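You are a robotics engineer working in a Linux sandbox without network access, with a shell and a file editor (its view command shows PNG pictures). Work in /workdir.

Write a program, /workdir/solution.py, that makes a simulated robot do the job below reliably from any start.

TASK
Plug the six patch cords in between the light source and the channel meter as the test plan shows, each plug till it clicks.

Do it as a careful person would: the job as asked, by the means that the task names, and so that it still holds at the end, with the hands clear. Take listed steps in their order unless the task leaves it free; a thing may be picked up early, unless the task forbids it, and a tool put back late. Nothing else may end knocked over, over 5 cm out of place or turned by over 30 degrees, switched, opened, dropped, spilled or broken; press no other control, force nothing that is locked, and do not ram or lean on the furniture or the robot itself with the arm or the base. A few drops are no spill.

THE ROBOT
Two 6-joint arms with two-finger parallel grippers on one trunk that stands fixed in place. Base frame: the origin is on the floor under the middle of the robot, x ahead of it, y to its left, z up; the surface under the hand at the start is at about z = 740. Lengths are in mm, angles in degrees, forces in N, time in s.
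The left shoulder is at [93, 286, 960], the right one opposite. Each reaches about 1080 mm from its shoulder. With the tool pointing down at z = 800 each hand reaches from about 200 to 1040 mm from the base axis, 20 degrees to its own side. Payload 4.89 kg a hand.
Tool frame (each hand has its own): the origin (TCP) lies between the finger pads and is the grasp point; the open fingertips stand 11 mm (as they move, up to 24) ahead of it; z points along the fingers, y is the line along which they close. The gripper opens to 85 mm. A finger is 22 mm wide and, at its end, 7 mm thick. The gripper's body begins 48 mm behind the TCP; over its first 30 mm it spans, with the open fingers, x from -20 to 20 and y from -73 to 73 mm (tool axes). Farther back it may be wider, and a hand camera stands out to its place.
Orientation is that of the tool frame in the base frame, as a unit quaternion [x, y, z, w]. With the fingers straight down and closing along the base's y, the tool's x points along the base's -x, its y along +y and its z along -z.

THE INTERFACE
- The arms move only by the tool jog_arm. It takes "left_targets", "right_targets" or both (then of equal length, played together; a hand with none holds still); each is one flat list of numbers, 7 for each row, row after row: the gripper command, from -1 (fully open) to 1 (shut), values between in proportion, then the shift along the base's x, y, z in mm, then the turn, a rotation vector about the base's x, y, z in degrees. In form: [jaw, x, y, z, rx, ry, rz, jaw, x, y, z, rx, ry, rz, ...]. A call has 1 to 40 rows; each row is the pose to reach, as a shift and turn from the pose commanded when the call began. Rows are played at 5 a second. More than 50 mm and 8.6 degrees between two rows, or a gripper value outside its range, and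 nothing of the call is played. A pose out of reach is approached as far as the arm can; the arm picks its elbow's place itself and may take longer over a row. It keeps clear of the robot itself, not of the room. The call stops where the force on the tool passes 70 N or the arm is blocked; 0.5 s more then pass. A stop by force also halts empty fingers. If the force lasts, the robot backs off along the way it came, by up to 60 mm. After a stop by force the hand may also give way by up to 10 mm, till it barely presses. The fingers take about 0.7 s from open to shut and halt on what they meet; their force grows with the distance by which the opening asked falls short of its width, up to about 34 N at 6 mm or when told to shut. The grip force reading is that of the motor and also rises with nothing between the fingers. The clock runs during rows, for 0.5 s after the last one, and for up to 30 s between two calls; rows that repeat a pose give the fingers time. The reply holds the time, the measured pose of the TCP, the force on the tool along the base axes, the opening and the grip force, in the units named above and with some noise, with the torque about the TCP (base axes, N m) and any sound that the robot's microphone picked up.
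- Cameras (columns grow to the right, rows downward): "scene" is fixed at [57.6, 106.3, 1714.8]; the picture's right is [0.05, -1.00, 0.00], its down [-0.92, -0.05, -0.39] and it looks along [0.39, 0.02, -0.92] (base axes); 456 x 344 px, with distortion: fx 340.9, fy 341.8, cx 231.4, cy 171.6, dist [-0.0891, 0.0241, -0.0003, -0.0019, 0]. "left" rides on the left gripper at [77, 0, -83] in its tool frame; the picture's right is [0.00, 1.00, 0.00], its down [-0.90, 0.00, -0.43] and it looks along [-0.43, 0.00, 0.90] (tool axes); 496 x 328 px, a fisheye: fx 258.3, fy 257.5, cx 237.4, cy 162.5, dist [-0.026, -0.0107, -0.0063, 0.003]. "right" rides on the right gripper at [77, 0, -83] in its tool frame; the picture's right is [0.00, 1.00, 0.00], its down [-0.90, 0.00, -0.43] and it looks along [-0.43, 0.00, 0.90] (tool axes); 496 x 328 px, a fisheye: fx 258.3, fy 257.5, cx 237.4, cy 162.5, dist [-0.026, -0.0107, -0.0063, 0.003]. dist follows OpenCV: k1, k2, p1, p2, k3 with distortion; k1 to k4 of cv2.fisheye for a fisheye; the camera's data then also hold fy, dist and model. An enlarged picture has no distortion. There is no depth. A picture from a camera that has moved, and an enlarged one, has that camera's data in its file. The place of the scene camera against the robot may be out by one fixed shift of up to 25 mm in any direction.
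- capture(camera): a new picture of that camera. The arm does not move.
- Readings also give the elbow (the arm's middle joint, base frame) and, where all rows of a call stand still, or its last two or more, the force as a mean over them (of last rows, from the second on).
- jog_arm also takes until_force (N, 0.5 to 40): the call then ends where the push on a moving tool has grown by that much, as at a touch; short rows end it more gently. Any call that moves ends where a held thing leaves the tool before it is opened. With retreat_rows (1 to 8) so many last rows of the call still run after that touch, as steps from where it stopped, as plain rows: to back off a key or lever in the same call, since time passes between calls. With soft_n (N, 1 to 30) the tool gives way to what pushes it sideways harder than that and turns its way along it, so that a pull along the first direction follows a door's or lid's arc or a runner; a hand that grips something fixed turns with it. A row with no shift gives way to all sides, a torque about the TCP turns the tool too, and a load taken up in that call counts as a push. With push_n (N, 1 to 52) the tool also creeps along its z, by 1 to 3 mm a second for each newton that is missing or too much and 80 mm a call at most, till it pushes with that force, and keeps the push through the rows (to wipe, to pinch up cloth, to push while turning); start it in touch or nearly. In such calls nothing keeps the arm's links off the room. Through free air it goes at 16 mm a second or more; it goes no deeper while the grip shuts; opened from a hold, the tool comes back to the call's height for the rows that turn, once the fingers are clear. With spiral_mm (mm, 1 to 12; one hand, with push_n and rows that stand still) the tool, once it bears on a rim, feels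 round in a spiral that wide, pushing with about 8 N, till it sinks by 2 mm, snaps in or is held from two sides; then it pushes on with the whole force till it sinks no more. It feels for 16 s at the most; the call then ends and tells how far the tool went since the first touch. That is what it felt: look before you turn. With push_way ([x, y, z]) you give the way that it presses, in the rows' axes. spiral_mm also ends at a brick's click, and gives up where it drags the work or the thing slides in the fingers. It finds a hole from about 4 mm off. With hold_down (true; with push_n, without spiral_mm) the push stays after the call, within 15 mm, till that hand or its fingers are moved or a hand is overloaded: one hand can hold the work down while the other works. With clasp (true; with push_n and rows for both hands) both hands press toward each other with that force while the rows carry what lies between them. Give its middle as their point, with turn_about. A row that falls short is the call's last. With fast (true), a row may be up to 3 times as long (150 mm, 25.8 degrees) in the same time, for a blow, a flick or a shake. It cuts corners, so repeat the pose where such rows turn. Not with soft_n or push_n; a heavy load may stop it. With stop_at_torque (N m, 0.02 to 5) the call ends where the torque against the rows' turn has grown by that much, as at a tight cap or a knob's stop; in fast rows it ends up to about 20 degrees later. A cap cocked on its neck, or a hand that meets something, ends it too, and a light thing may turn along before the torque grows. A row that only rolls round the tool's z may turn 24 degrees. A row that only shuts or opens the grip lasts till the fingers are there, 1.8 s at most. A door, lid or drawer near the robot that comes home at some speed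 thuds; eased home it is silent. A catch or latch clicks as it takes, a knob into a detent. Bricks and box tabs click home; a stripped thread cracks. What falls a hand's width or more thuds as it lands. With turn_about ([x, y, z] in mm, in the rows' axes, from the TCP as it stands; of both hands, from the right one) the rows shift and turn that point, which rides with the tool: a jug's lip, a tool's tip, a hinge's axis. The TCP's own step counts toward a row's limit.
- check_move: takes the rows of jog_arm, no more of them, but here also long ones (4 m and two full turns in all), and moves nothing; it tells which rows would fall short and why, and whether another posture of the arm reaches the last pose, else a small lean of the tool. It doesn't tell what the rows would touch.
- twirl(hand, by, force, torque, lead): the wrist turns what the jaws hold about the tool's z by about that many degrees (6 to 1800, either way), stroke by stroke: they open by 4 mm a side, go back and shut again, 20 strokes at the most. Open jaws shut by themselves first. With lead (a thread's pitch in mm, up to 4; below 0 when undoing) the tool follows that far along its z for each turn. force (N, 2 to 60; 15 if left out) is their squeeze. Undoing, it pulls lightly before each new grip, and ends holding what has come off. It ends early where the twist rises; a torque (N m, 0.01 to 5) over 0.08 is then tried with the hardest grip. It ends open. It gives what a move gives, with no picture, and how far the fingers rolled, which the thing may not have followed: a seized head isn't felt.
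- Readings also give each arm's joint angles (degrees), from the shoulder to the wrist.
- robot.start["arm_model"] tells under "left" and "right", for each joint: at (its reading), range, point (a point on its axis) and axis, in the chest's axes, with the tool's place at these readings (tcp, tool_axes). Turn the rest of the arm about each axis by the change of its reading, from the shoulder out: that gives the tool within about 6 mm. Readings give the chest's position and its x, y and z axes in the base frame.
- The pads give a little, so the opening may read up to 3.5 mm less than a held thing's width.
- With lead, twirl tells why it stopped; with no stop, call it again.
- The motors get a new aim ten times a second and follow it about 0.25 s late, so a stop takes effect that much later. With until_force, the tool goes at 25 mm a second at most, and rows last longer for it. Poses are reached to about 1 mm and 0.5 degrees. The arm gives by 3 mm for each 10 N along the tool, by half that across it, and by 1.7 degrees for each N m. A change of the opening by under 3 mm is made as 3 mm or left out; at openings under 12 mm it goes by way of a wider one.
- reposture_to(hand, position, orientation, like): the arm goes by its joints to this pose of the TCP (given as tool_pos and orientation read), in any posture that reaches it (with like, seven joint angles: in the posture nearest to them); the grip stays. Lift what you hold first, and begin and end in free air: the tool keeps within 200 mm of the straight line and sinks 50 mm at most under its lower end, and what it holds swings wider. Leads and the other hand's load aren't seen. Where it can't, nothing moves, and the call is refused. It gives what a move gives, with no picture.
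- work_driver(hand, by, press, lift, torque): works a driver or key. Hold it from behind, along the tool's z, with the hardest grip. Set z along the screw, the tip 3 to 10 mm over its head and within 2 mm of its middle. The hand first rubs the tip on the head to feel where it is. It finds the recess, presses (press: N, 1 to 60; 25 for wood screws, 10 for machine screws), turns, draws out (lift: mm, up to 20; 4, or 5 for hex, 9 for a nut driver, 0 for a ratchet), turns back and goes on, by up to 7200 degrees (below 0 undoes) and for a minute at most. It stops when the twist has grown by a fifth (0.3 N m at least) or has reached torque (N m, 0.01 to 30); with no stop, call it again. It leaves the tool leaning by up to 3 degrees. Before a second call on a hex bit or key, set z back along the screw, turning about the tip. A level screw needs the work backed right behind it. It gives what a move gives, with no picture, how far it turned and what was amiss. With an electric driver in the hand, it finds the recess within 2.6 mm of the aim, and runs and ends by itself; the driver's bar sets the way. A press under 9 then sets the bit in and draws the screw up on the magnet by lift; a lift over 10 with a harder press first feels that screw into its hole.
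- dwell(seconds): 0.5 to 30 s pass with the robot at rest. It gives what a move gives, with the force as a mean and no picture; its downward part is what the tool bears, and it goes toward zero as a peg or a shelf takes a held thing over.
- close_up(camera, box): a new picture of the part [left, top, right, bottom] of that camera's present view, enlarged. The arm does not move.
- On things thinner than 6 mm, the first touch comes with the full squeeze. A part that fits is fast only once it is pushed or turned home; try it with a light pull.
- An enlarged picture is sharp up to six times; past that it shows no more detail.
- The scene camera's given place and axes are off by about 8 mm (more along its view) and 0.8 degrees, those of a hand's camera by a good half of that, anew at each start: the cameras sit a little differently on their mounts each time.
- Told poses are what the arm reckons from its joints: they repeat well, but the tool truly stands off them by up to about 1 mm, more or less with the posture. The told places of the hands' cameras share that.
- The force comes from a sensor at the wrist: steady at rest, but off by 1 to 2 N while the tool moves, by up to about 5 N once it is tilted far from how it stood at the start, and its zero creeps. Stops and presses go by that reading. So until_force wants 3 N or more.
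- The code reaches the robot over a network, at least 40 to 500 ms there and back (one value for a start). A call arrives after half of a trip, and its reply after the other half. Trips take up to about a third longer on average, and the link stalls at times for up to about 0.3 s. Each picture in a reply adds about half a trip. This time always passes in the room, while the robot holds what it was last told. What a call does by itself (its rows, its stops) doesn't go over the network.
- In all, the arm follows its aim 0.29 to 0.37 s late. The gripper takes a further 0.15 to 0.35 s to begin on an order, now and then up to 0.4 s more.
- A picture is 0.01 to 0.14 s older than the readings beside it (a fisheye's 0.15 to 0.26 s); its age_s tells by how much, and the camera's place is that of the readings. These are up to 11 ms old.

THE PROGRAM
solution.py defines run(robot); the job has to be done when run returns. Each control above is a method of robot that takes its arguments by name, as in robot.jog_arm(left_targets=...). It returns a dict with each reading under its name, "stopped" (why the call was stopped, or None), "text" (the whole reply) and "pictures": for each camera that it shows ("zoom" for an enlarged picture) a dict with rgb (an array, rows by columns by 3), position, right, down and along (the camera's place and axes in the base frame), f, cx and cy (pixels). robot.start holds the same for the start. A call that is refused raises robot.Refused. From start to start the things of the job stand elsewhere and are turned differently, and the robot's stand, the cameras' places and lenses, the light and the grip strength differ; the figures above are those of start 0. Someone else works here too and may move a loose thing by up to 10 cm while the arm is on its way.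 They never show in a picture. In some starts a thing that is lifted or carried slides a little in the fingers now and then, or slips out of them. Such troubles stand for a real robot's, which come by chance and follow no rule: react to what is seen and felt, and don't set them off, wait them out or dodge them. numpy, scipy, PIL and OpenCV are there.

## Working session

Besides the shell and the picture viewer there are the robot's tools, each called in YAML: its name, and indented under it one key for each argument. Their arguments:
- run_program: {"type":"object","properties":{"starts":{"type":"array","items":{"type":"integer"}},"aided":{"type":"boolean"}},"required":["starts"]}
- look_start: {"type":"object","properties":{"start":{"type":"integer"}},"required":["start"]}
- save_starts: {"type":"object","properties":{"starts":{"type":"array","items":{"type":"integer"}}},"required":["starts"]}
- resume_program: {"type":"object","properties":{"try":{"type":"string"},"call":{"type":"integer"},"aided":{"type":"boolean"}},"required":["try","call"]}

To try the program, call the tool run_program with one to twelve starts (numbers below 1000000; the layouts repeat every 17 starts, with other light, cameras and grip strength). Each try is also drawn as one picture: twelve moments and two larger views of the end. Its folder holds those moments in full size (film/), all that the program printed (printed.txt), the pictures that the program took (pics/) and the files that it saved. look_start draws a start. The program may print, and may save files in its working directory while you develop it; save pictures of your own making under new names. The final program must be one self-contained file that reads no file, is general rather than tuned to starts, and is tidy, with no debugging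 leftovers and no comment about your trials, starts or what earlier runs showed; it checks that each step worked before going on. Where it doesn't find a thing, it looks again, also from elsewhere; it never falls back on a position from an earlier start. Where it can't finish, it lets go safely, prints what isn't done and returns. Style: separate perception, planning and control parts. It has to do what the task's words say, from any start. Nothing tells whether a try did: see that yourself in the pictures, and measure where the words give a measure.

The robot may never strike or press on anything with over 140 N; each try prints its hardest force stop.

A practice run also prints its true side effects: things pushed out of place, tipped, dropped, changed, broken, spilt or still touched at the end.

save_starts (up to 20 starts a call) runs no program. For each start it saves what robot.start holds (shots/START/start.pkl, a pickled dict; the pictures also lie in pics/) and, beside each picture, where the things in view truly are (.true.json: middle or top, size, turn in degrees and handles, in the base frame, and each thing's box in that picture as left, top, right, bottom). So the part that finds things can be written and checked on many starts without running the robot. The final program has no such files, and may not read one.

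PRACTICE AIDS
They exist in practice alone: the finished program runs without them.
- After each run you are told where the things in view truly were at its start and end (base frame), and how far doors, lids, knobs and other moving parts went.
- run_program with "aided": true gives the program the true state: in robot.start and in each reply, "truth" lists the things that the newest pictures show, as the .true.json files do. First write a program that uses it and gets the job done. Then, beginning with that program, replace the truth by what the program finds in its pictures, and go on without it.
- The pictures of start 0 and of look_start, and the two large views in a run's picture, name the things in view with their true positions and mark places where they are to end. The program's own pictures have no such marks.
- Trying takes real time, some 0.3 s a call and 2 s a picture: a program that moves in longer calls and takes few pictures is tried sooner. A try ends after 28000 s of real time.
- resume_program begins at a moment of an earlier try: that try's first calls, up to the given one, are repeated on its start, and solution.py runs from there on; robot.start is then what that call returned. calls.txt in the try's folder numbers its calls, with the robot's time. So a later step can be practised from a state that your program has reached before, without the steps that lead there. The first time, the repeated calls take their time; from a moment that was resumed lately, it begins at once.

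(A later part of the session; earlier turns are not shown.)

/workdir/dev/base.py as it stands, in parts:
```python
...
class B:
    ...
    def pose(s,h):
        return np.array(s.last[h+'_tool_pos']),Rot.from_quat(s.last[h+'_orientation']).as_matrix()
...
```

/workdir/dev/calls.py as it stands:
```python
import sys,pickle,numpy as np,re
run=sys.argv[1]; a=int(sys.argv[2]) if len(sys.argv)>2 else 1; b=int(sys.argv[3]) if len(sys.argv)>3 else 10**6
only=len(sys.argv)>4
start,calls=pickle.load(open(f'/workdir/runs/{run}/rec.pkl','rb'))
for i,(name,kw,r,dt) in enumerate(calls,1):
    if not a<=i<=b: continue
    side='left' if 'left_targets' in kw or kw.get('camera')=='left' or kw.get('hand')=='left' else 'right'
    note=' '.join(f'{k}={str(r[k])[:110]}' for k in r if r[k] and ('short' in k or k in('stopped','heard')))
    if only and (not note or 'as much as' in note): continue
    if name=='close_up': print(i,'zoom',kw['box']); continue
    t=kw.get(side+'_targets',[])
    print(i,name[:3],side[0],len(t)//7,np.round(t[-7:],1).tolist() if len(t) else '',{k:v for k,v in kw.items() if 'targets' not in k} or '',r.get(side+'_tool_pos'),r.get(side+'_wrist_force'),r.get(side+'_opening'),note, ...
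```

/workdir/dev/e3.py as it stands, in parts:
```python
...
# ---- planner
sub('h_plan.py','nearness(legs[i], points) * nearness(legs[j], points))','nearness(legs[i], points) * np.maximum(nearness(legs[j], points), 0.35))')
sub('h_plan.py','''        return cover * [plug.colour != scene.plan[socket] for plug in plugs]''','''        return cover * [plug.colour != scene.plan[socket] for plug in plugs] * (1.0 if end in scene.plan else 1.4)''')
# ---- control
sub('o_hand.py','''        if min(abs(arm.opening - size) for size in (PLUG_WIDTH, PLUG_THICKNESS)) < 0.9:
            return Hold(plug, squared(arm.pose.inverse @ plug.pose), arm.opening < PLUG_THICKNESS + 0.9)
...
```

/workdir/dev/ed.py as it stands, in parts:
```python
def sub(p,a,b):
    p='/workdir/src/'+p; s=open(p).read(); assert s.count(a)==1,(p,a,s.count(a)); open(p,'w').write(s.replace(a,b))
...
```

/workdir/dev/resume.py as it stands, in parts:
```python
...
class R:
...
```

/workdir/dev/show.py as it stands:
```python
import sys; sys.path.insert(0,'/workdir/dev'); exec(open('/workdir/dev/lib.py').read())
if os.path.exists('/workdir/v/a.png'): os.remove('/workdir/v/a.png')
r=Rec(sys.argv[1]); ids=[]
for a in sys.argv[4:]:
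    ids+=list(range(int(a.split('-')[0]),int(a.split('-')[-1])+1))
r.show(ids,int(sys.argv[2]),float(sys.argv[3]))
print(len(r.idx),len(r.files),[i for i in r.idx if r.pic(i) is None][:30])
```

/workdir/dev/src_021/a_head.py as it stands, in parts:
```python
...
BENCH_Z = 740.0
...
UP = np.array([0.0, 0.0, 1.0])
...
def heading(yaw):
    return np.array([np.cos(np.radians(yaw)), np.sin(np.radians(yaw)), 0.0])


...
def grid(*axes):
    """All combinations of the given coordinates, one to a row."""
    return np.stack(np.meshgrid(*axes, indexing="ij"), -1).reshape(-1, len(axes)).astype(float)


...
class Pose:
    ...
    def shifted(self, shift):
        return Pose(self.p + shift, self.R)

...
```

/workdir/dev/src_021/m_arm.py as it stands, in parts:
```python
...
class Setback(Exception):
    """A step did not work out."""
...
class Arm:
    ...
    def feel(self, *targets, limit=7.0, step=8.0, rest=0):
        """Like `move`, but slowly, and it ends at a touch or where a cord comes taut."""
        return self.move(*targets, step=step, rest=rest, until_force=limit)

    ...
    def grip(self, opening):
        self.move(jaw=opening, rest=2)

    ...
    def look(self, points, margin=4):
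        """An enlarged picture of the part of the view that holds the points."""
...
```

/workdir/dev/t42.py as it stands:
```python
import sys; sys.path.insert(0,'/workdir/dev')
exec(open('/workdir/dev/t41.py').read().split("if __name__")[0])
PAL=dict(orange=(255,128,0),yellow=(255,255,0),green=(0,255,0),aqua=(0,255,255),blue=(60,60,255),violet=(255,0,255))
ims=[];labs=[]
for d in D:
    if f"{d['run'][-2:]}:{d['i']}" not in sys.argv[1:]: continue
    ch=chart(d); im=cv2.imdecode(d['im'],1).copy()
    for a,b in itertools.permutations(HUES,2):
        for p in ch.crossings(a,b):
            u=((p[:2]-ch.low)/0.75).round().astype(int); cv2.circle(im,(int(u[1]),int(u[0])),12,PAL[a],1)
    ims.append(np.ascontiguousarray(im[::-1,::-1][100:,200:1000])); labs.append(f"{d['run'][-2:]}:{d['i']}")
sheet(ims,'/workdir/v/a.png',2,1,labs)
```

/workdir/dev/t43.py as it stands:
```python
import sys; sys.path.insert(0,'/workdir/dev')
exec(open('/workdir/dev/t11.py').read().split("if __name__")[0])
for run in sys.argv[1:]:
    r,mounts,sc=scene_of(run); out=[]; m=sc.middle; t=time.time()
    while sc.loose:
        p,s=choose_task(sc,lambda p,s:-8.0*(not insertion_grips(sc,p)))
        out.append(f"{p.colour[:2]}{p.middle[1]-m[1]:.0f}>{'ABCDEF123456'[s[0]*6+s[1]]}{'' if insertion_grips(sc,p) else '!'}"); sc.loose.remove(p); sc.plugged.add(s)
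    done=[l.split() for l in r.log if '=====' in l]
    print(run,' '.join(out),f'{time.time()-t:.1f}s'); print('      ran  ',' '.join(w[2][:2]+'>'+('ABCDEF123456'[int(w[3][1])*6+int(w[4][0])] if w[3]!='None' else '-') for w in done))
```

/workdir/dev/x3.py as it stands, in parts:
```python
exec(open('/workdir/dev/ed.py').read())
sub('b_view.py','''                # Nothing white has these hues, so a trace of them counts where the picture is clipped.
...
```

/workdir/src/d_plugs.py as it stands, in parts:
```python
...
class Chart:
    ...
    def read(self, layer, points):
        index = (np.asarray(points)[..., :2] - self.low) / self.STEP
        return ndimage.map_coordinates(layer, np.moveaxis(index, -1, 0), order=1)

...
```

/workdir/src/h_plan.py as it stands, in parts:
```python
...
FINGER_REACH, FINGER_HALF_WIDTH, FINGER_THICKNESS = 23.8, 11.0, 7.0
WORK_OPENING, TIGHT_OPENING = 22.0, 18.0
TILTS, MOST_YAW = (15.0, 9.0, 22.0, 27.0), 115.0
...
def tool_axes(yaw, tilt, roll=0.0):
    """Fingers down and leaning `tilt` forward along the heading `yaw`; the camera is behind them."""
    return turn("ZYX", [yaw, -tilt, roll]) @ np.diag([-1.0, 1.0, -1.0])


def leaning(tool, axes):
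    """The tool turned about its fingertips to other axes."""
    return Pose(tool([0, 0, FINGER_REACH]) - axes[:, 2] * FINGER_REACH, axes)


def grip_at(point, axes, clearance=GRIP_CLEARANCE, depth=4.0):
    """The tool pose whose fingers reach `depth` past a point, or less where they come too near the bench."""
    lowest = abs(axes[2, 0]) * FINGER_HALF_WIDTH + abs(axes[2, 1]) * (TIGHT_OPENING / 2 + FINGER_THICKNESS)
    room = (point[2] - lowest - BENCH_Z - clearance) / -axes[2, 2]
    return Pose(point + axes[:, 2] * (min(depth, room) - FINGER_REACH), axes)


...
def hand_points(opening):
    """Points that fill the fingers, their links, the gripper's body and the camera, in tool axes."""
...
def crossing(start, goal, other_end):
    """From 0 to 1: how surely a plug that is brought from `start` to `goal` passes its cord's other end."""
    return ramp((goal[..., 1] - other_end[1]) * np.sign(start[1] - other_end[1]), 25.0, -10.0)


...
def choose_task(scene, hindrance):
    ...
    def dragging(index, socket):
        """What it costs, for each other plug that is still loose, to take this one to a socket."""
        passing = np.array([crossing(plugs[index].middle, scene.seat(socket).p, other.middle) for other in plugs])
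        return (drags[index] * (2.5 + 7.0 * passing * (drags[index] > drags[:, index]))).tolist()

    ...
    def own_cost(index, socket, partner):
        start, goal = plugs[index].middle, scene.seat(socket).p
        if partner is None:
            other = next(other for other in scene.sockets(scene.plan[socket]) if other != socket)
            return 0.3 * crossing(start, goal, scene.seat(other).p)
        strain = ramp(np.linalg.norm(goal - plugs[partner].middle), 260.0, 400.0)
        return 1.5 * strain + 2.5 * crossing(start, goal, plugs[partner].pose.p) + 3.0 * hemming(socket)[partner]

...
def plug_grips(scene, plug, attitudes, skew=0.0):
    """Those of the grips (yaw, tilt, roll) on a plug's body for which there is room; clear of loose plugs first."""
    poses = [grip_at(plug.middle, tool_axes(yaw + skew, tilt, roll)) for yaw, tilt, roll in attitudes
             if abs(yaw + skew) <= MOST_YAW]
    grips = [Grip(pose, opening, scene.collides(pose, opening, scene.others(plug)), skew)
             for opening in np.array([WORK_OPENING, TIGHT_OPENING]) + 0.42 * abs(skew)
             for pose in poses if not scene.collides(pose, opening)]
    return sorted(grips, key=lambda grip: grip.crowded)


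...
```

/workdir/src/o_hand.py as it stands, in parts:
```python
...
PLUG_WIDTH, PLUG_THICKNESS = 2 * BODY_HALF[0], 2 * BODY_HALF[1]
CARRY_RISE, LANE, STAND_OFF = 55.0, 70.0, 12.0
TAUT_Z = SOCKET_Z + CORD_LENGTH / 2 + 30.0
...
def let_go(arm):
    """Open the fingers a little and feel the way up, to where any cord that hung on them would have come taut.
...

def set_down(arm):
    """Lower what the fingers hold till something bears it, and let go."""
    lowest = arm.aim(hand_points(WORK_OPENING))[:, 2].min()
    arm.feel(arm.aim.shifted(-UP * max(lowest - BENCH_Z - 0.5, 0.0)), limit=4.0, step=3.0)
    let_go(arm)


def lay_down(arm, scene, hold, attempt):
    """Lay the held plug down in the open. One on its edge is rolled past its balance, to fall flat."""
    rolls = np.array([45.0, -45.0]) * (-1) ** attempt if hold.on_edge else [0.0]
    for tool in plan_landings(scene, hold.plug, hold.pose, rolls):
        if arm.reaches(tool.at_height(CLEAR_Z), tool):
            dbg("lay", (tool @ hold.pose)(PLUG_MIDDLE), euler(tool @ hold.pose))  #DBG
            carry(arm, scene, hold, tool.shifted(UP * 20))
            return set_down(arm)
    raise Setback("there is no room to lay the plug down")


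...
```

```bash
cd /workdir && python3 dev/brief.py 022_start62 | cut -c1-260; for s in 81 53 56 57 58 59 63; do python3 dev/brief.py 022_start$s | grep -E '##|DRAG|!|LAY|short|SPIRAL|\|.*\|' | cut -c1-200; done
```

```text
## 022_start62

  41 blu5 t1 @47(547,64,32) | 8.4/-2Ns 0.2/16N*
  74 oraC t1 @81(549,127,-26) | 7.3/5N -0.3/17N*
 107 aquA t1 @113(548,-23,-11) route5 back24 | 9.1/8Ns 6.7/-1Ns | 8.1/6N -0.8/15N*
 158 bluF t1 @164(573,21,49 z6 p-1 r94 s0.8) closed10.70 LAY
 183 bluF t2 @189(489,-45,-15 z7 p-1 r86 s0.8) closed10.70 LAY
 208 bluF t3 @214(544,-27,-11 z7 p-1 r79 s0.8) closed11.30 LAY
 233 bluF t4 @239(508,-45,-21 z8 p-3 r84 s0.7) closed11.30 LAY
 258 bluF t5 @264(544,-26,-13 z7 p-1 r81 s0.8) closed11.30 LAY
 283 gre2 t1 @290(576,-173,-26 z10 p-4 r86 s0.7) closed11.30 LAY
 309 aqu3 t1 @315(530,-135,62 z7 p6 r2 s0.7) route5 | 6.8/3N -0.1/19N*
 348 gre2 t2 @354(624,-137,43) | 8.6/6N 2.1/22N*s
 381 vioD t1 @387(543,-218,-16) route4 back24 | 7.1/4N 0.2/21N*
 418 greE t1 @424(553,-105,-146 z30 p38 r35 s0.8) route5 closed4.30 !the fingers missed the
 447 greE t2 @453(530,-119,-170 z22 p46 r37 s0.7) route4 closed17.70 short3 closed17.70 !is not gripped cleanly
 480 greE t3 DRAG
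 502 greE t4 @508(496,-159,-120 z17 p36 r73 s0.2) !is not where it was se
 521 greE t5 @527(496,-159,54 z20 p36 r64 s0.6) route5 closed10.70 back24 LAY
 552 yel1 t1 @558(562,-328,-7) | 7.6/5N -0.2/18N*
 584 yelB t1 @590(557,-376,-7) | 7.9/6N -0.1/17N*
 617 ora4 t1 @623(569,171,-26) | 6.7/3N -1.5/15N*
 650 bluF t6 DRAG
 668 bluF t7 @674(536,-62,33 z12 p-7 r-86 s0.7) route5 closed10.70 back24 LAY
 699 vio6 t1 @705(530,-264,-17) | 7.2/4N -0.1/17N*
 731 greE t6 DRAG
 749 greE t7 @755(497,52,-49 z8 p-11 r-8 s0.8) route5 !something is in the fi
 775 greE t8 @781(492,46,-45 z7 p-10 r-6 s0.8) route4 back24 | 8.1/5N 1.1/19N*
 812 bluF t8 @818(539,-159,-0) route5 back24 !has slid too far in th LAY
 860 bluF t9 @866(463,-145,-59 z9 p-2 r46 s0.8) closed17.10 short4 !has slid too far in th LAY
902 inspect 0 {0: 0.0, 1: -0.3, 2: -0.4, 3: -0.4, 4: -1.8, 5: None}
910 inspect 1 {0: -0.2, 1: 0.0, 2: 0.5, 3: -0.2, 4: 0.1, 5: -0.2}
## 022_start81
## 022_start53
 303 yel1 t1 !no plug is seen there
## 022_start56
 202 yel1 t1 @209(497,-154,-3) | 10.8/0Ns | 7.7/7N -0.3/17N*
## 022_start57
## 022_start58
 202 greE t1 @208(424,-12,-14) route5 closed1.60 !the fingers missed the
## 022_start59
 105 aqu3 t1 @111(528,23,-5) | 9.8/-0Ns | 8.3/6N 0.1/19N*
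 182 aquA t1 DRAG
## 022_start63
 280 gre2 t1 @286(549,36,-77 z13 p-4 r36 s0.9) route5 back24 | 9.3/8Ns 9.1/1Ns | 9.4/1Ns 0.0/16N*
```

```bash
cd /workdir && python3 dev/ov.py 022_start62 3 1.5
```

```text
(no output)
```

View /workdir/v/a.png

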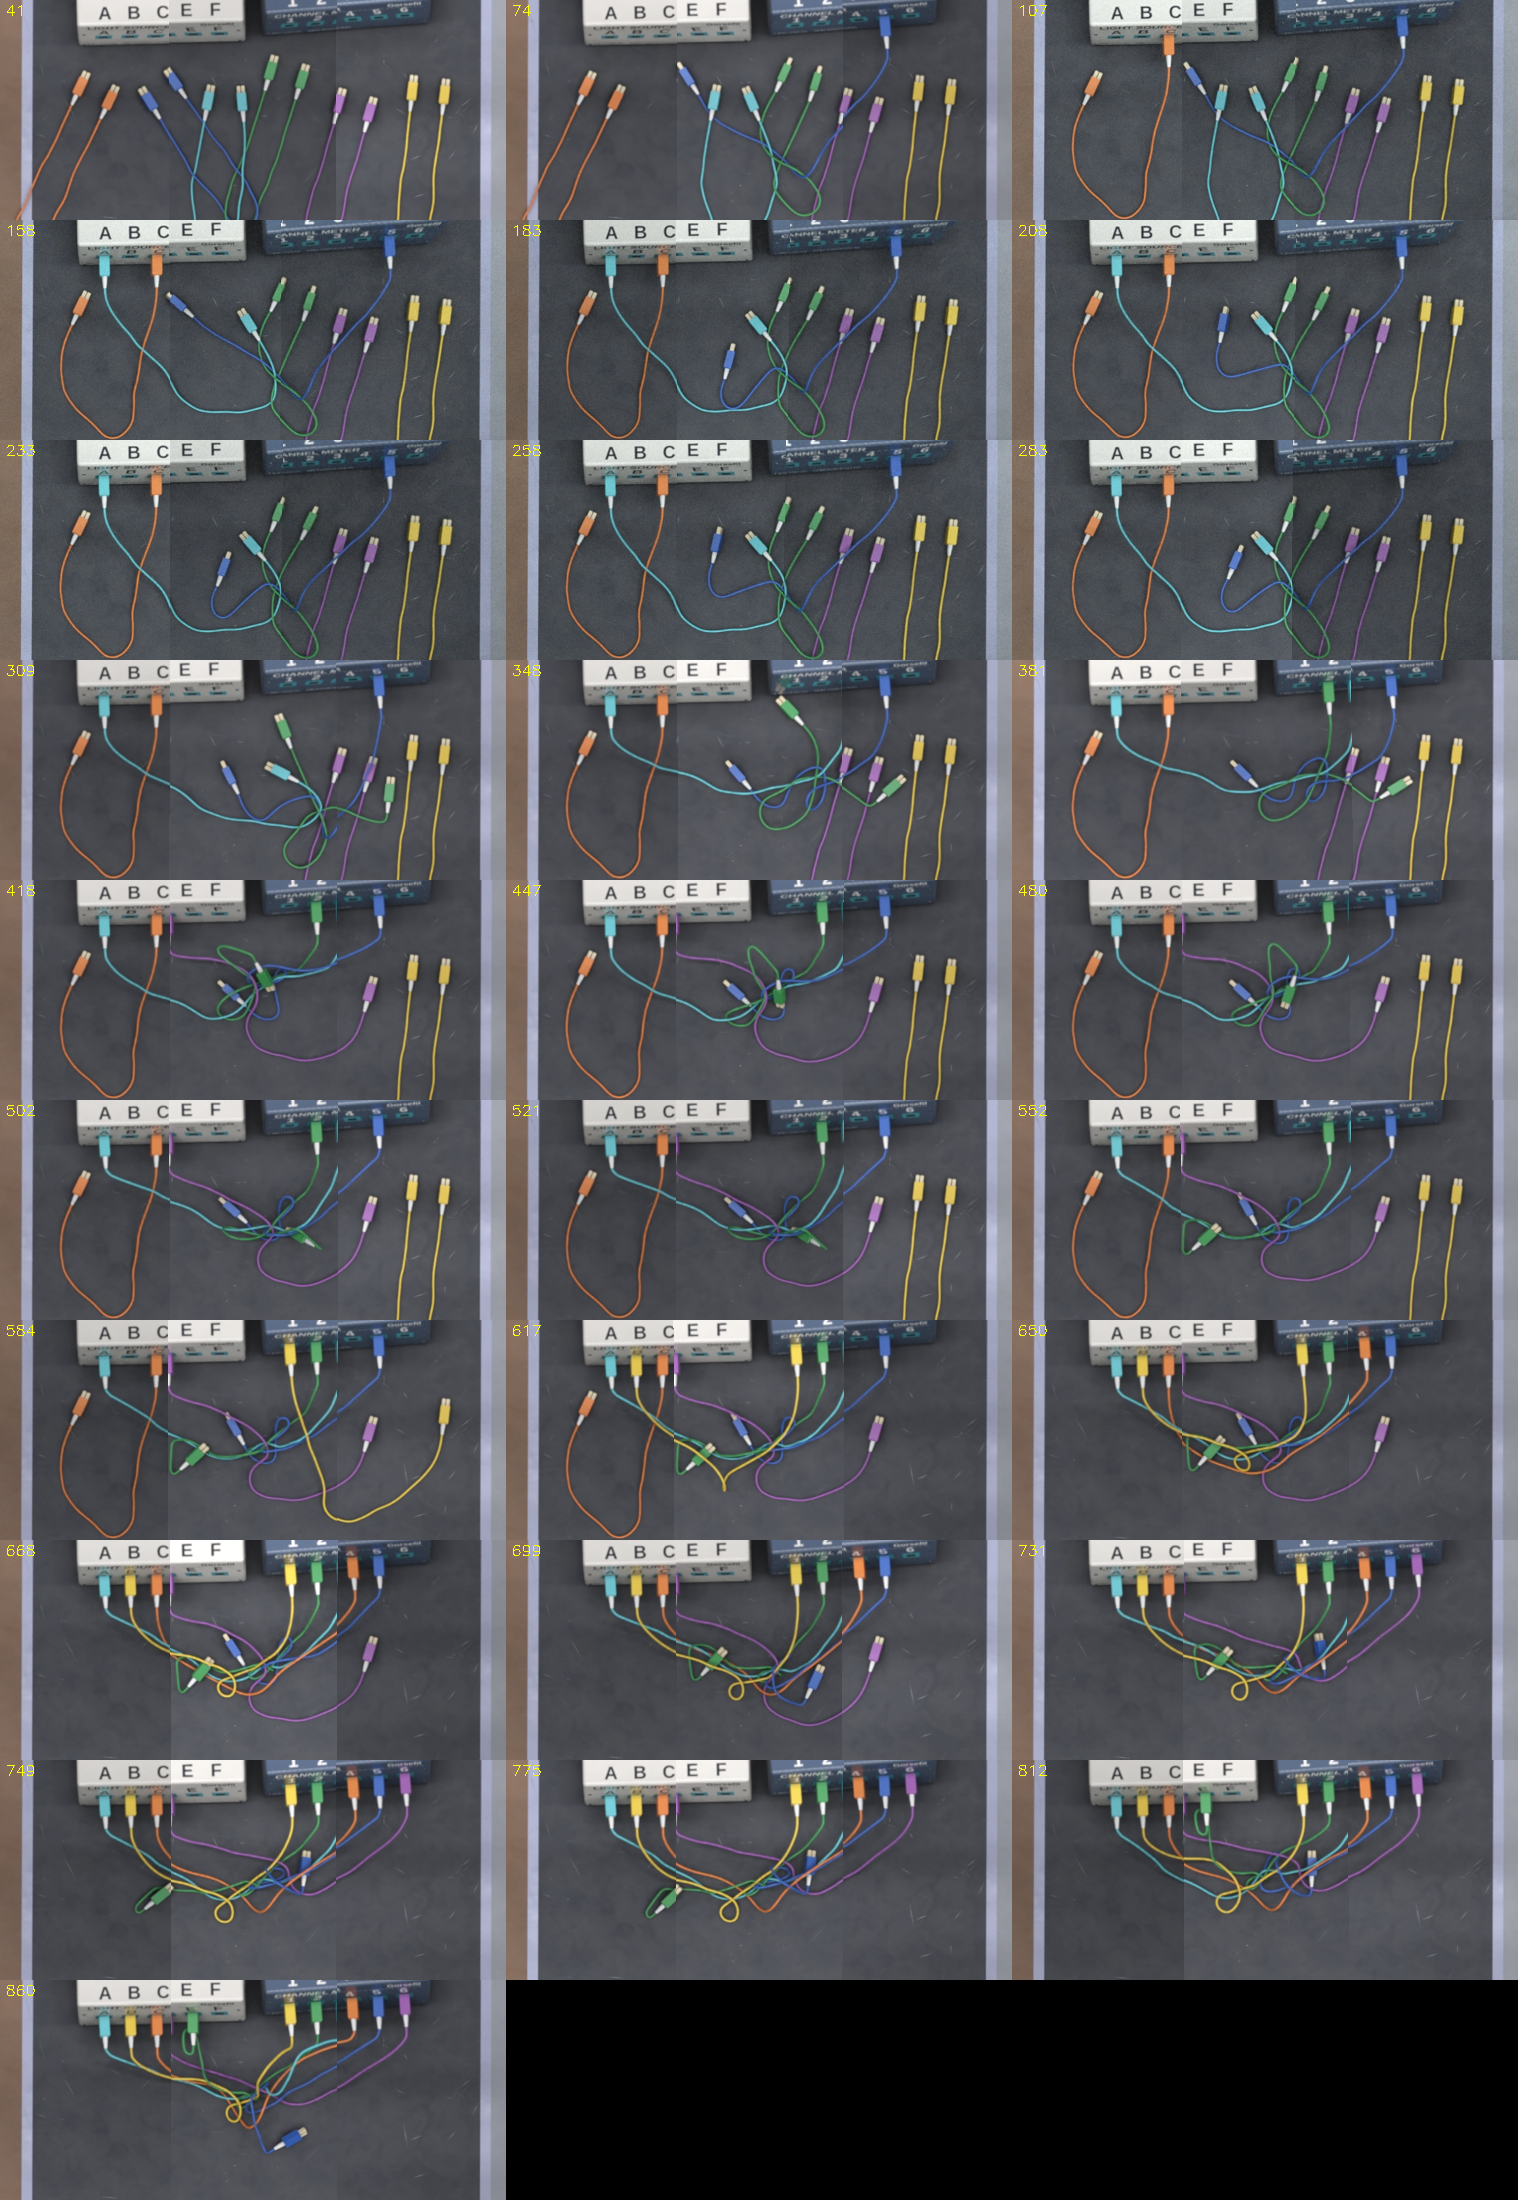

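```bash
cd /workdir && grep -E ' (costs|=====)' runs/022_start62/log.txt | head -8 | cut -c1-700; python3 dev/t40.py dev/ch3.pkl 022_start62 022_start63 022_start58 022_start59 && sed -i "s#^D=pickle.*#D=sum((pickle.load(open(f,'rb')) for f in sorted(glob.glob('dev/ch?.pkl'))),[])#" dev/t41.py && python3 dev/t42.py 62:41 62:74; python3 dev/calls.py 022_start62 166 180 | cut -c1-220
```

```text
  41 costs bl64>14:12.63 aq-23>12:13.67 bl64>05:13.99 aq-75>00:14.36 gr-162>11:14.77 aq-23>00:14.77 drags gr-116<aq-75:0.4 gr-116<aq-23:0.1 gr-116<bl25:0.4 gr-116<bl64:0.2 aq-75<gr-162:0.2 aq-75<gr-116:0.3 aq-75<bl25:0.2 aq-75<bl64:0.2 aq-23<bl25:0.3 aq-23<bl64:0.6 bl25<aq-75:0.4 bl25<aq-23:1.0 bl64<gr-162:0.1 bl64<gr-116:0.1
  41 ===== blue (1, 4) try 1
  74 costs or127>02:10.63 aq-23>00:10.88 gr-175>11:11.10 vi-265>15:11.81 aq-23>12:13.03 ye-329>10:13.53 drags gr-175<aq-80:0.5 gr-175<aq-23:0.2 gr-175<bl15:0.4 gr-128<aq-80:1.0 gr-128<aq-23:0.3 gr-128<bl15:0.5 aq-80<gr-175:0.7 aq-80<gr-128:0.8 bl15<gr-175:0.1 bl15<gr-128:0.2 bl15<aq-80:0.6 bl15<aq-23:0.2 vi-220<gr-175:0.2 vi-220<gr-128:0.2 vi-220<bl15:0.3
  74 ===== orange (0, 2) try 1
 107 costs aq-25>00:10.35 gr-177>11:11.03 vi-267>15:11.61 or169>13:12.93 aq-25>12:12.95 aq-82>00:13.07 drags gr-177<aq-25:0.2 gr-177<aq-82:0.6 gr-177<bl12:0.4 gr-130<aq-25:0.3 gr-130<aq-82:1.0 gr-130<bl12:0.5 aq-82<gr-177:0.7 aq-82<gr-130:0.8 bl12<aq-25:0.2 bl12<aq-82:0.6 vi-221<bl12:0.3
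 107 ===== aqua (0, 0) try 1
 158 costs bl17>05:7.38 gr-175>11:8.53 vi-268>15:9.02 or169>13:9.60 gr-128>11:10.45 ye-330>10:10.54 drags gr-175<aq-87:0.3 gr-175<bl17:0.3 gr-128<bl17:0.5 aq-87<gr-175:0.7 aq-87<gr-128:0.7 aq-87<bl17:0.3 bl17<aq-87:0.3 vi-221<gr-175:0.2 vi-221<gr-128:0.2 vi-221<bl17:0.3
 158 ===== blue (0, 5) try 1
166 jog l 1 [0.5, 0.7, -0.5, 0.0, 0.0, 0.0, 2.6] {'until_force': 7.0} [568.6, 15.7, 827.0] [0.9, -0.1, -0.2] 22.0  1s
167 jog l 7 [0.5, 0.0, 0.0, -47.0, 0.0, -0.0, 0.0] {'until_force': 7.0} [569.1, 15.5, 780.3] [1.2, -0.6, -0.1] 22.0  2s
168 jog l 7 [0.5, 0.0, 0.0, -13.0, 0.0, 0.0, 0.0] {'until_force': 5.0} [569.1, 15.5, 767.2] [0.6, -0.4, 0.0] 22.0  1s
169 jog l 3 [1.0, 0.0, 0.0, 0.0, 0.0, 0.0, 0.0]  [569.1, 15.6, 767.2] [0.5, -0.4, 0.4] 10.7  2s
170 jog l 2 [1.0, 0.0, 0.0, 5.0, 0.0, 0.0, 0.0]  [569.2, 15.6, 772.1] [0.6, 0.0, -0.4] 10.7  2s
171 zoom [204, 153, 286, 271]
172 che l 2 [1.0, -89.9, -82.9, -0.3, 41.9, 19.8, -45.7]  None None None  0s
173 jog l 24 [1.0, -89.9, -82.9, 19.7, 41.9, 19.8, -45.7] {'until_force': 7.0} [479.1, -66.8, 791.4] [2.9, -1.7, -1.5] 10.7  27s
174 jog l 7 [1.0, 0.0, 0.0, -20.0, 0.0, 0.0, 0.0] {'until_force': 4.0} [479.2, -67.1, 772.0] [2.8, -1.3, -1.6] 10.7  4s
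175 jog l 3 [0.5, 0.0, 0.0, 0.0, 0.0, 0.0, 0.0]  [479.2, -67.1, 772.0] [3.2, -1.4, -1.4] 22.0  2s
176 jog l 4 [0.5, -4.9, -13.7, 25.0, 0.0, 0.0, 0.0] {'until_force': 10.0} [474.5, -81.2, 796.4] [2.8, -1.0, -2.0] 22.0  2s
177 jog l 18 [0.5, 9.9, 15.6, 241.1, -42.1, 26.7, 0.0] {'until_force': 5.5} [484.0, -64.8, 1038.3] [0.5, -0.9, -0.6] 22.0  5s
178 jog l 7 [-1.0, 71.4, 225.0, 127.7, -0.4, -4.4, 10.1]  [555.5, 160.3, 1165.3] [0.5, -0.4, 0.4] 85.3  1s
179 zoom [142, 4, 334, 195]
180 jog l 7 [-1.0, 0.4, -249.8, -0.1, 0.1, 0.3, 0.1]  [555.8, -89.9, 1164.4] [0.3, 0.5, -0.1] 85.3  1s
```

View /workdir/v/a.png

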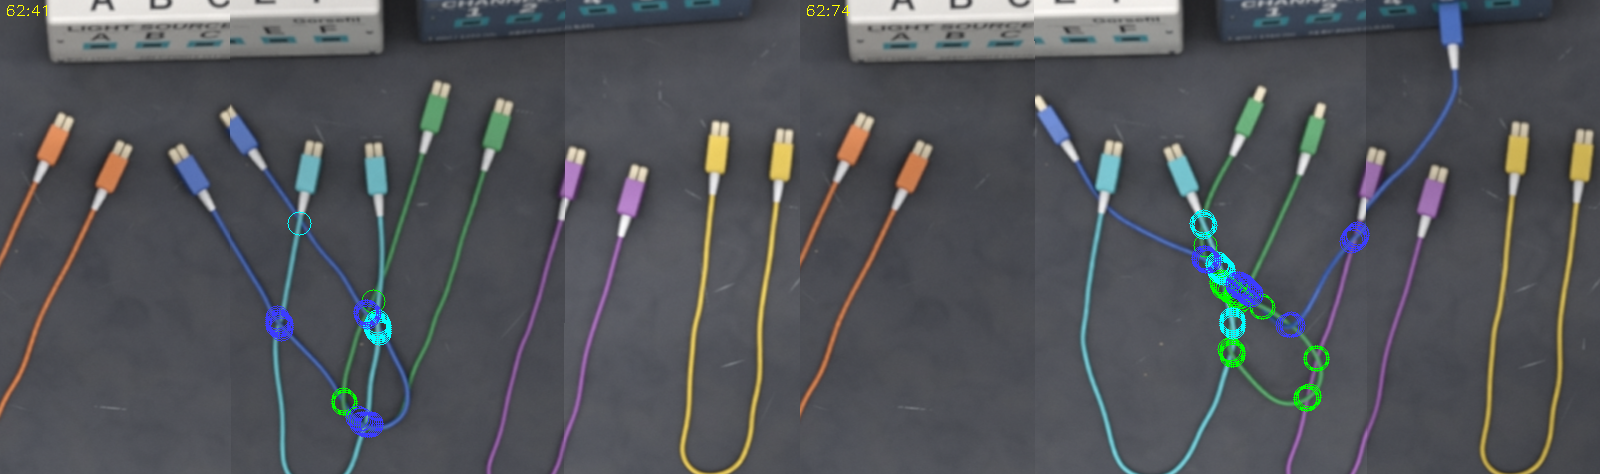

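```bash
cd /workdir && python3 dev/brief.py 015_start11 | cut -c1-140
```

```text
## 015_start11

  38 oraC t1 @44(549,128,-25) | 7.3/5N -0.5/17N*
  69 aquA t1 @74(546,-22,-11 z7 p1 r-3 s0.9) route4 | 8.4/6N -0.8/15N*
 103 bluF t1 @108(576,26,35) | 8.2/7N -0.9/15N*
 135 greE t1 @141(592,-115,-16) | 7.2/6N -0.8/18N*
 166 gre2 t1 @171(579,-162,-17) | 7.6/6N -0.6/16N*
 194 yel1 t1 @199(562,-328,-7) | 7.2/4N -0.8/17N*
 226 vio6 t1 @231(530,-265,-16) | 7.2/5N -0.5/17N*
 256 aqu3 t1 @261(564,-58,-30) route4 | 9.0/0Ns -1.1/15N*
 290 vioD t1 @295(543,-218,-19) | 7.7/3N -0.7/15N*
 322 yelB t1 @327(557,-376,-9) | 8.0/5N -0.6/16N*
 353 blu5 t1 @358(558,67,55) route4 back44 | 7.7/6N -0.1/20N*
 389 ora4 t1 @394(569,170,-25) | 8.6/6N -0.5/16N*
424 inspect 0 {0: -1.6, 1: -0.3, 2: -0.2, 3: -0.5, 4: -0.2, 5: -0.3}
432 inspect 1 {0: -0.2, 1: 0.3, 2: -0.1, 3: -0.1, 4: -0.2, 5: -0.1}
```

```bash
cd /workdir && python3 - <<'EOF'
exec(open('/workdir/dev/ed.py').read())
sub('h_plan.py','(2.5 + 7.0 * passing','(2.5 + 4.5 * passing')
sub('h_plan.py','1.5 * strain + 2.5 * crossing(start, goal, plugs[partner].pose.p)','1.5 * strain + 5.0 * crossing(start, goal, plugs[partner].pose.p)')
sub('h_plan.py','''    """Those of the grips (yaw, tilt, roll) on a plug's body for which there is room; clear of loose plugs first."""
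    poses = [grip_at(plug.middle, tool_axes(yaw + skew, tilt, roll)) for yaw, tilt, roll in attitudes
             if abs(yaw + skew) <= MOST_YAW]
''','''    """Those of the grips (yaw, tilt, roll) on a plug's body for which there is room; clear of loose plugs first.

    A plug on its edge is taken by its upper half, so that it can be set down on a corner.
    """
    poses = [grip_at(plug.middle, tool_axes(yaw + skew, tilt, roll), depth=0.0 if plug.on_edge else 4.0)
             for yaw, tilt, roll in attitudes if abs(yaw + skew) <= MOST_YAW]
''')
sub('o_hand.py','''def set_down(arm):
    """Lower what the fingers hold till something bears it, and let go."""
    lowest = arm.aim(hand_points(WORK_OPENING))[:, 2].min()
    arm.feel(arm.aim.shifted(-UP * max(lowest - BENCH_Z - 0.5, 0.0)), limit=4.0, step=3.0)
    let_go(arm)
''','''def lower(arm, opening):
    """Lower what the fingers hold till something bears it, or till they have just room to open that far."""
    lowest = arm.aim(hand_points(opening))[:, 2].min()
    arm.feel(arm.aim.shifted(-UP * max(lowest - BENCH_Z - 0.5, 0.0)), limit=4.0, step=3.0)


def set_down(arm):
    lower(arm, WORK_OPENING)
    let_go(arm)


def topple(arm):
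    """Set a rolled plug down on its corner. As the hand rights itself, the upper finger guides it down flat."""
    lower(arm, LOOSE_OPENING)
    arm.look(arm.pose([0, 0, FINGER_REACH]) + grid([-30, 30], [-30, 30], [0]))  #DBG TEMP
    arm.grip(LOOSE_OPENING)
    arm.look(arm.pose([0, 0, FINGER_REACH]) + grid([-30, 30], [-30, 30], [0]))  #DBG TEMP
    across = arm.aim.R[:, 1]
    bearing = np.degrees(np.arctan2(across[1], across[0]))
    upright = leaning(arm.aim, tool_axes(bearing - 90, 0.0))
    arm.feel(upright.shifted(-np.sign(across[2]) * heading(bearing) * 16.0 + UP * 1.7), limit=4.0, step=3.0, rest=2)
    arm.look(arm.pose([0, 0, FINGER_REACH]) + grid([-30, 30], [-30, 30], [0]))  #DBG TEMP
    let_go(arm)
''')
sub('o_hand.py','''            return set_down(arm)
    raise Setback("there is no room''','''            return topple(arm) if hold.on_edge else set_down(arm)
    raise Setback("there is no room''')
sub('o_hand.py','''CARRY_RISE, LANE''','''LOOSE_OPENING = PLUG_THICKNESS + 3.8
CARRY_RISE, LANE''')
EOF
sed -n 1,118p src/a_head.py | sed -n 15,118p
(python3 dev/t43.py 022_start62 022_start81 > /tmp/a.txt &  python3 dev/resume.py 022_start62 152 'job.advance(); job.advance(); job.advance()' ; wait); cat /tmp/a.txt; python3 dev/calls.py 022_start62 148 158 | cut -c1-150
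```

```text
from scipy.spatial.transform import Rotation

# ----------------------------------------------------------------------------------------------
# Shapes of the things
# ----------------------------------------------------------------------------------------------
BENCH_Z = 740.0

# An instrument. Its frame: origin in the middle of the socket row, x into the panel, y to the left.
CASE_WIDTH, CASE_DEPTH, CASE_HEIGHT = 250.0, 135.0, 92.0
SOCKET_HEIGHT = 45.0
SOCKET_Z = BENCH_Z + SOCKET_HEIGHT
SOCKET_Y = 36.0 * np.array([2.5, 1.5, 0.5, -0.5, -1.5, -2.5])
BEZEL_HALF, BEZEL_OFFSET = (11.6, 7.4), (0.42, -0.1, -0.12)
RIM_HALF = (7.1, 4.05)

# A plug. Its frame: origin in the middle of the body's front face, x toward the tips, y to the left.
BODY_LENGTH, BODY_HALF = 27.0, (6.87, 5.37)
TIP_LENGTH, TIP_HALF = 11.1, (5.72, 2.65)
BOOT_END = -43.0
RESTING_Z = BENCH_Z + 5.5
CORD_LENGTH = 445.0
PLUG_MIDDLE = np.array([-16.0, 0.0, 0.0])

HUES = {"orange": 24, "yellow": 48, "green": 135, "aqua": 186, "blue": 221, "violet": 283}
MAT_TONE = np.array([0.985, 1.0, 1.06])

UP = np.array([0.0, 0.0, 1.0])


# ----------------------------------------------------------------------------------------------
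# Geometry
# ----------------------------------------------------------------------------------------------
def turn(axes, angles):
    return Rotation.from_euler(axes, angles, degrees=True).as_matrix()


def heading(yaw):
    return np.array([np.cos(np.radians(yaw)), np.sin(np.radians(yaw)), 0.0])


def wrap(angle):
    return (angle + 180.0) % 360.0 - 180.0


def grid(*axes):
    """All combinations of the given coordinates, one to a row."""
    return np.stack(np.meshgrid(*axes, indexing="ij"), -1).reshape(-1, len(axes)).astype(float)


def span(low, high, step):
    return np.linspace(low, high, int(np.ceil((high - low) / step)) + 1)


def placed(points, places, z):
    """Flat points (x, y) laid out at each of the places (x, y, yaw), at the height z."""
    cos, sin = np.cos(np.radians(places[:, 2:])), np.sin(np.radians(places[:, 2:]))
    x = places[:, :1] + cos * points[:, 0] - sin * points[:, 1]
    y = places[:, 1:2] + sin * points[:, 0] + cos * points[:, 1]
    return np.stack([x, y, np.full_like(x, z)], -1)


@dataclass(eq=False)
class Pose:
    p: np.ndarray
    R: np.ndarray

    def __call__(self, points):
        return np.asarray(points, float) @ self.R.T + self.p

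    def __matmul__(self, other):
        return Pose(self(other.p), self.R @ other.R)

    @property
    def inverse(self):
        return Pose(-self.p @ self.R, self.R.T)

    @property
    def yaw(self):
        return float(np.degrees(np.arctan2(self.R[1, 0], self.R[0, 0])))

    @property
    def pitch(self):
        """How far the x axis points up."""
        return float(np.degrees(np.arcsin(self.R[2, 0])))

    def shifted(self, shift):
        return Pose(self.p + shift, self.R)

    def at_height(self, z):
        return Pose(np.append(self.p[:2], z), self.R)

    def nudged(self, shift=(0, 0, 0), twist=(0, 0, 0), pivot=(0, 0, 0)):
        """This pose after a shift and a turn about a pivot, all in its own axes."""
        axes = Rotation.from_rotvec(twist, degrees=True).as_matrix()
        return self @ Pose(np.asarray(shift, float) + pivot - axes @ pivot, axes)


IDENTITY = Pose(np.zeros(3), np.eye(3))


def level_pose(x, y, z, yaw):
    return Pose(np.array([x, y, z], float), turn("z", yaw))


2006 solution.py
next would be jog_arm
022_start62 gr-70>2 bl117>F vi-174>6 bl156>5 or218>C aq69>A gr-24>E aq17>3 vi-127>D or261>4 ye-238>1 ye-286>B 29.0s
      ran   bl>5 or>C aq>A bl>F bl>F bl>F bl>F bl>F gr>2 aq>3 gr>2 vi>D gr>E gr>E gr>E gr>E gr>E ye>1 ye>B or>4 bl>F bl>F vi>6 gr>E gr>E gr>E bl>F bl>F
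022_start81 or217>C gr-85>2 or258>4 aq58>A bl119>F aq12>3 gr-37>E vi-145>6 vi-104>D bl160>5 ye-234>1 ye-282>B 26.0s
      ran   gr>2 or>C aq>A bl>F aq>3 or>4 gr>E vi>6 vi>D bl>5 ye>1 ye>B
148 jog l 12 [1.0, 12.0, 0.2, 0.0, 0.0, 0.0, 0.0] {'until_force': np.float64(17.015293864195108)} [605.7, 135.6, 806.3] [-14.1, 1.6, 2.5] 13.6 heard=s
149 jog l 2 [1.0, -4.8, -0.1, 0.0, 0.0, 0.0, 0.0]  [605.5, 135.7, 806.0] [-0.7, 0.8, 0.2] 13.6  2s
150 jog l 3 [0.5, 0.0, 0.0, 0.0, 0.0, 0.0, 0.0]  [605.5, 135.7, 806.0] [0.2, 0.8, 0.7] 22.3  2s
151 jog l 4 [0.5, -4.4, -0.3, 25.0, 0.0, 0.0, 0.0] {'until_force': 10.0} [601.6, 135.8, 831.1] [0.9, 0.2, 0.1] 22.3  1s
152 jog l 15 [0.5, 9.4, 0.4, 205.5, -1.1, 22.7, -0.0] {'until_force': 5.5} [610.4, 135.6, 1037.2] [0.5, -0.5, -0.3] 22.3  5s
153 jog l 5 [-1.0, -54.8, 24.1, 127.7, 0.1, -4.5, -1.8]  [555.8, 159.7, 1164.7] [-0.2, 0.5, 0.1] 85.3  1s
154 zoom [144, 5, 337, 196]
155 jog l 7 [-1.0, 0.1, -249.2, 0.5, 0.4, -0.1, -0.3]  [555.7, -89.5, 1164.4] [-0.1, 0.6, -0.2] 85.3  1s
156 zoom [141, 5, 333, 197]
157 jog l 7 [-1.0, 0.2, -250.0, 0.8, -0.2, -0.2, 0.1]  [555.3, -176.8, 1164.3] [0.8, 0.8, 0.7] 85.3  2s
158 zoom [79, 0, 257, 199]
```

resume_program:
  try: "022_start62"
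  call: 152

```text
start 62: the program ran to its end; ended at 516 s after 90 calls; force stops 0; side effects: none; picture: runs/023_start62/film.png
truly, at the start (base frame, mm): orange patch cord middle [436.0, 207.0, 742.0]; orange plug middle [569.0, 171.0, 745.0], turned -115.0 degrees; orange plug middle [549.0, 127.0, 745.0], turned -115.0 degrees; blue patch cord middle [449.0, -31.0, 745.0]; blue plug middle [547.0, 65.0, 745.0], turned -58.0 degrees; blue plug middle [576.0, 25.0, 745.0], turned -55.0 degrees; teal patch cord middle [412.0, -37.0, 744.0]; teal plug middle [547.0, -22.0, 745.0], turned -101.0 degrees; teal plug middle [546.0, -74.0, 745.0], turned -84.0 degrees; green patch cord middle [456.0, -96.0, 743.0]; green plug middle [592.0, -115.0, 745.0], turned -106.0 degrees; green plug middle [579.0, -161.0, 745.0], turned -107.0 degrees; purple patch cord middle [405.0, -204.0, 742.0]; purple plug middle [543.0, -218.0, 745.0], turned -106.0 degrees; purple plug middle [530.0, -264.0, 745.0], turned -106.0 degrees; yellow patch cord middle [424.0, -337.0, 742.0]
truly, at the end (base frame, mm): orange patch cord middle [468.0, 126.0, 749.0]; orange plug middle [569.0, 171.0, 745.0], turned -115.0 degrees; orange plug middle [619.0, 64.0, 785.0], turned -89.0 degrees; blue patch cord middle [505.0, -151.0, 761.0]; blue plug middle [645.0, -284.0, 785.0], turned -86.0 degrees; blue plug middle [546.0, -18.0, 747.0], turned -107.0 degrees; teal patch cord middle [475.0, -4.0, 752.0]; teal plug middle [617.0, 136.0, 785.0], turned -88.0 degrees; teal plug middle [542.0, -89.0, 746.0], turned -51.0 degrees; green patch cord middle [463.0, -138.0, 748.0]; green plug middle [589.0, -125.0, 747.0], turned -22.0 degrees; green plug middle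 [576.0, -173.0, 747.0], turned 39.0 degrees; purple patch cord middle [405.0, -204.0, 742.0]; purple plug middle [543.0, -218.0, 745.0], turned -106.0 degrees; purple plug middle [530.0, -264.0, 745.0], turned -106.0 degrees; yellow patch cord middle [424.0, -337.0, 742.0]
real 228 s, in calls 193 s
```

```bash
cd /workdir && python3 dev/brief.py 023_start62 | cut -c1-200; python3 dev/calls.py 023_start62 18 34 | cut -c1-170; python3 dev/show.py 023_start62 4 0.7 21-30 51-60 81-90
```

```text
## 023_start62

   6 bluF t1 @12(573,20,49 z10 p-1 r-87 s0.8) closed10.70 LAY
  36 bluF t2 @42(486,-43,-10 z7 p-1 r86 s0.8) closed10.70 LAY
  66 bluF t3 @72(545,-26,-12 z6 p-1 r86 s0.7) closed10.70 LAY
18 jog l 2 [1.0, 0.0, 0.0, 5.0, 0.0, 0.0, 0.0]  [568.9, 15.9, 778.1] [0.9, -0.3, 0.4] 10.7  2s
19 zoom [204, 149, 286, 268]
20 che l 2 [1.0, -88.7, -83.7, -6.8, 41.7, 20.0, -45.6]  None None None  0s
21 jog l 23 [1.0, -88.7, -83.7, 13.2, 41.7, 20.0, -45.6] {'until_force': 7.0} [480.0, -68.2, 791.0] [2.2, -1.6, -1.0] 11.3  24s
22 jog l 8 [1.0, 0.0, 0.0, -22.6, 0.0, 0.0, 0.0] {'until_force': 4.0} [480.1, -68.2, 769.0] [2.2, -1.0, -1.8] 11.3  5s
23 zoom [186, 133, 288, 275]
24 jog l 3 [0.7, 0.0, 0.0, 0.0, 0.0, 0.0, 0.0]  [480.1, -68.2, 769.0] [2.0, -1.0, -1.4] 14.8  2s
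25 zoom [186, 133, 288, 275]
26 jog l 8 [0.7, 5.7, 0.3, 9.2, -44.8, 13.2, 5.5] {'until_force': 4.0} [485.7, -67.7, 777.9] [0.1, 0.2, 0.0] 14.8  2s
27 zoom [176, 151, 311, 253]
28 jog l 3 [0.5, 0.0, 0.0, 0.0, 0.0, 0.0, 0.0]  [485.7, -67.7, 777.9] [0.0, 0.0, 0.0] 22.0  1s
29 jog l 4 [0.5, 0.0, 0.0, 25.0, 0.0, 0.0, 0.0] {'until_force': 10.0} [485.5, -67.7, 802.9] [0.4, 0.2, -0.5] 22.0  1s
30 jog l 17 [0.5, 4.1, 0.0, 234.5, 0.0, 10.0, -0.0] {'until_force': 5.5} [490.0, -67.2, 1037.1] [0.9, -0.1, -0.7] 22.0  5s
31 jog l 7 [-1.0, 66.0, 228.1, 127.7, -0.0, -4.5, 0.0]  [556.4, 160.7, 1165.1] [0.3, 1.0, -0.3] 85.3  1s
32 zoom [140, 5, 332, 198]
33 jog l 7 [-1.0, -0.5, -250.2, 0.1, -0.3, -0.3, 0.4]  [555.2, -89.5, 1164.5] [0.6, 0.5, 0.2] 85.3  2s
34 zoom [142, 6, 334, 197]
27 27 []
```

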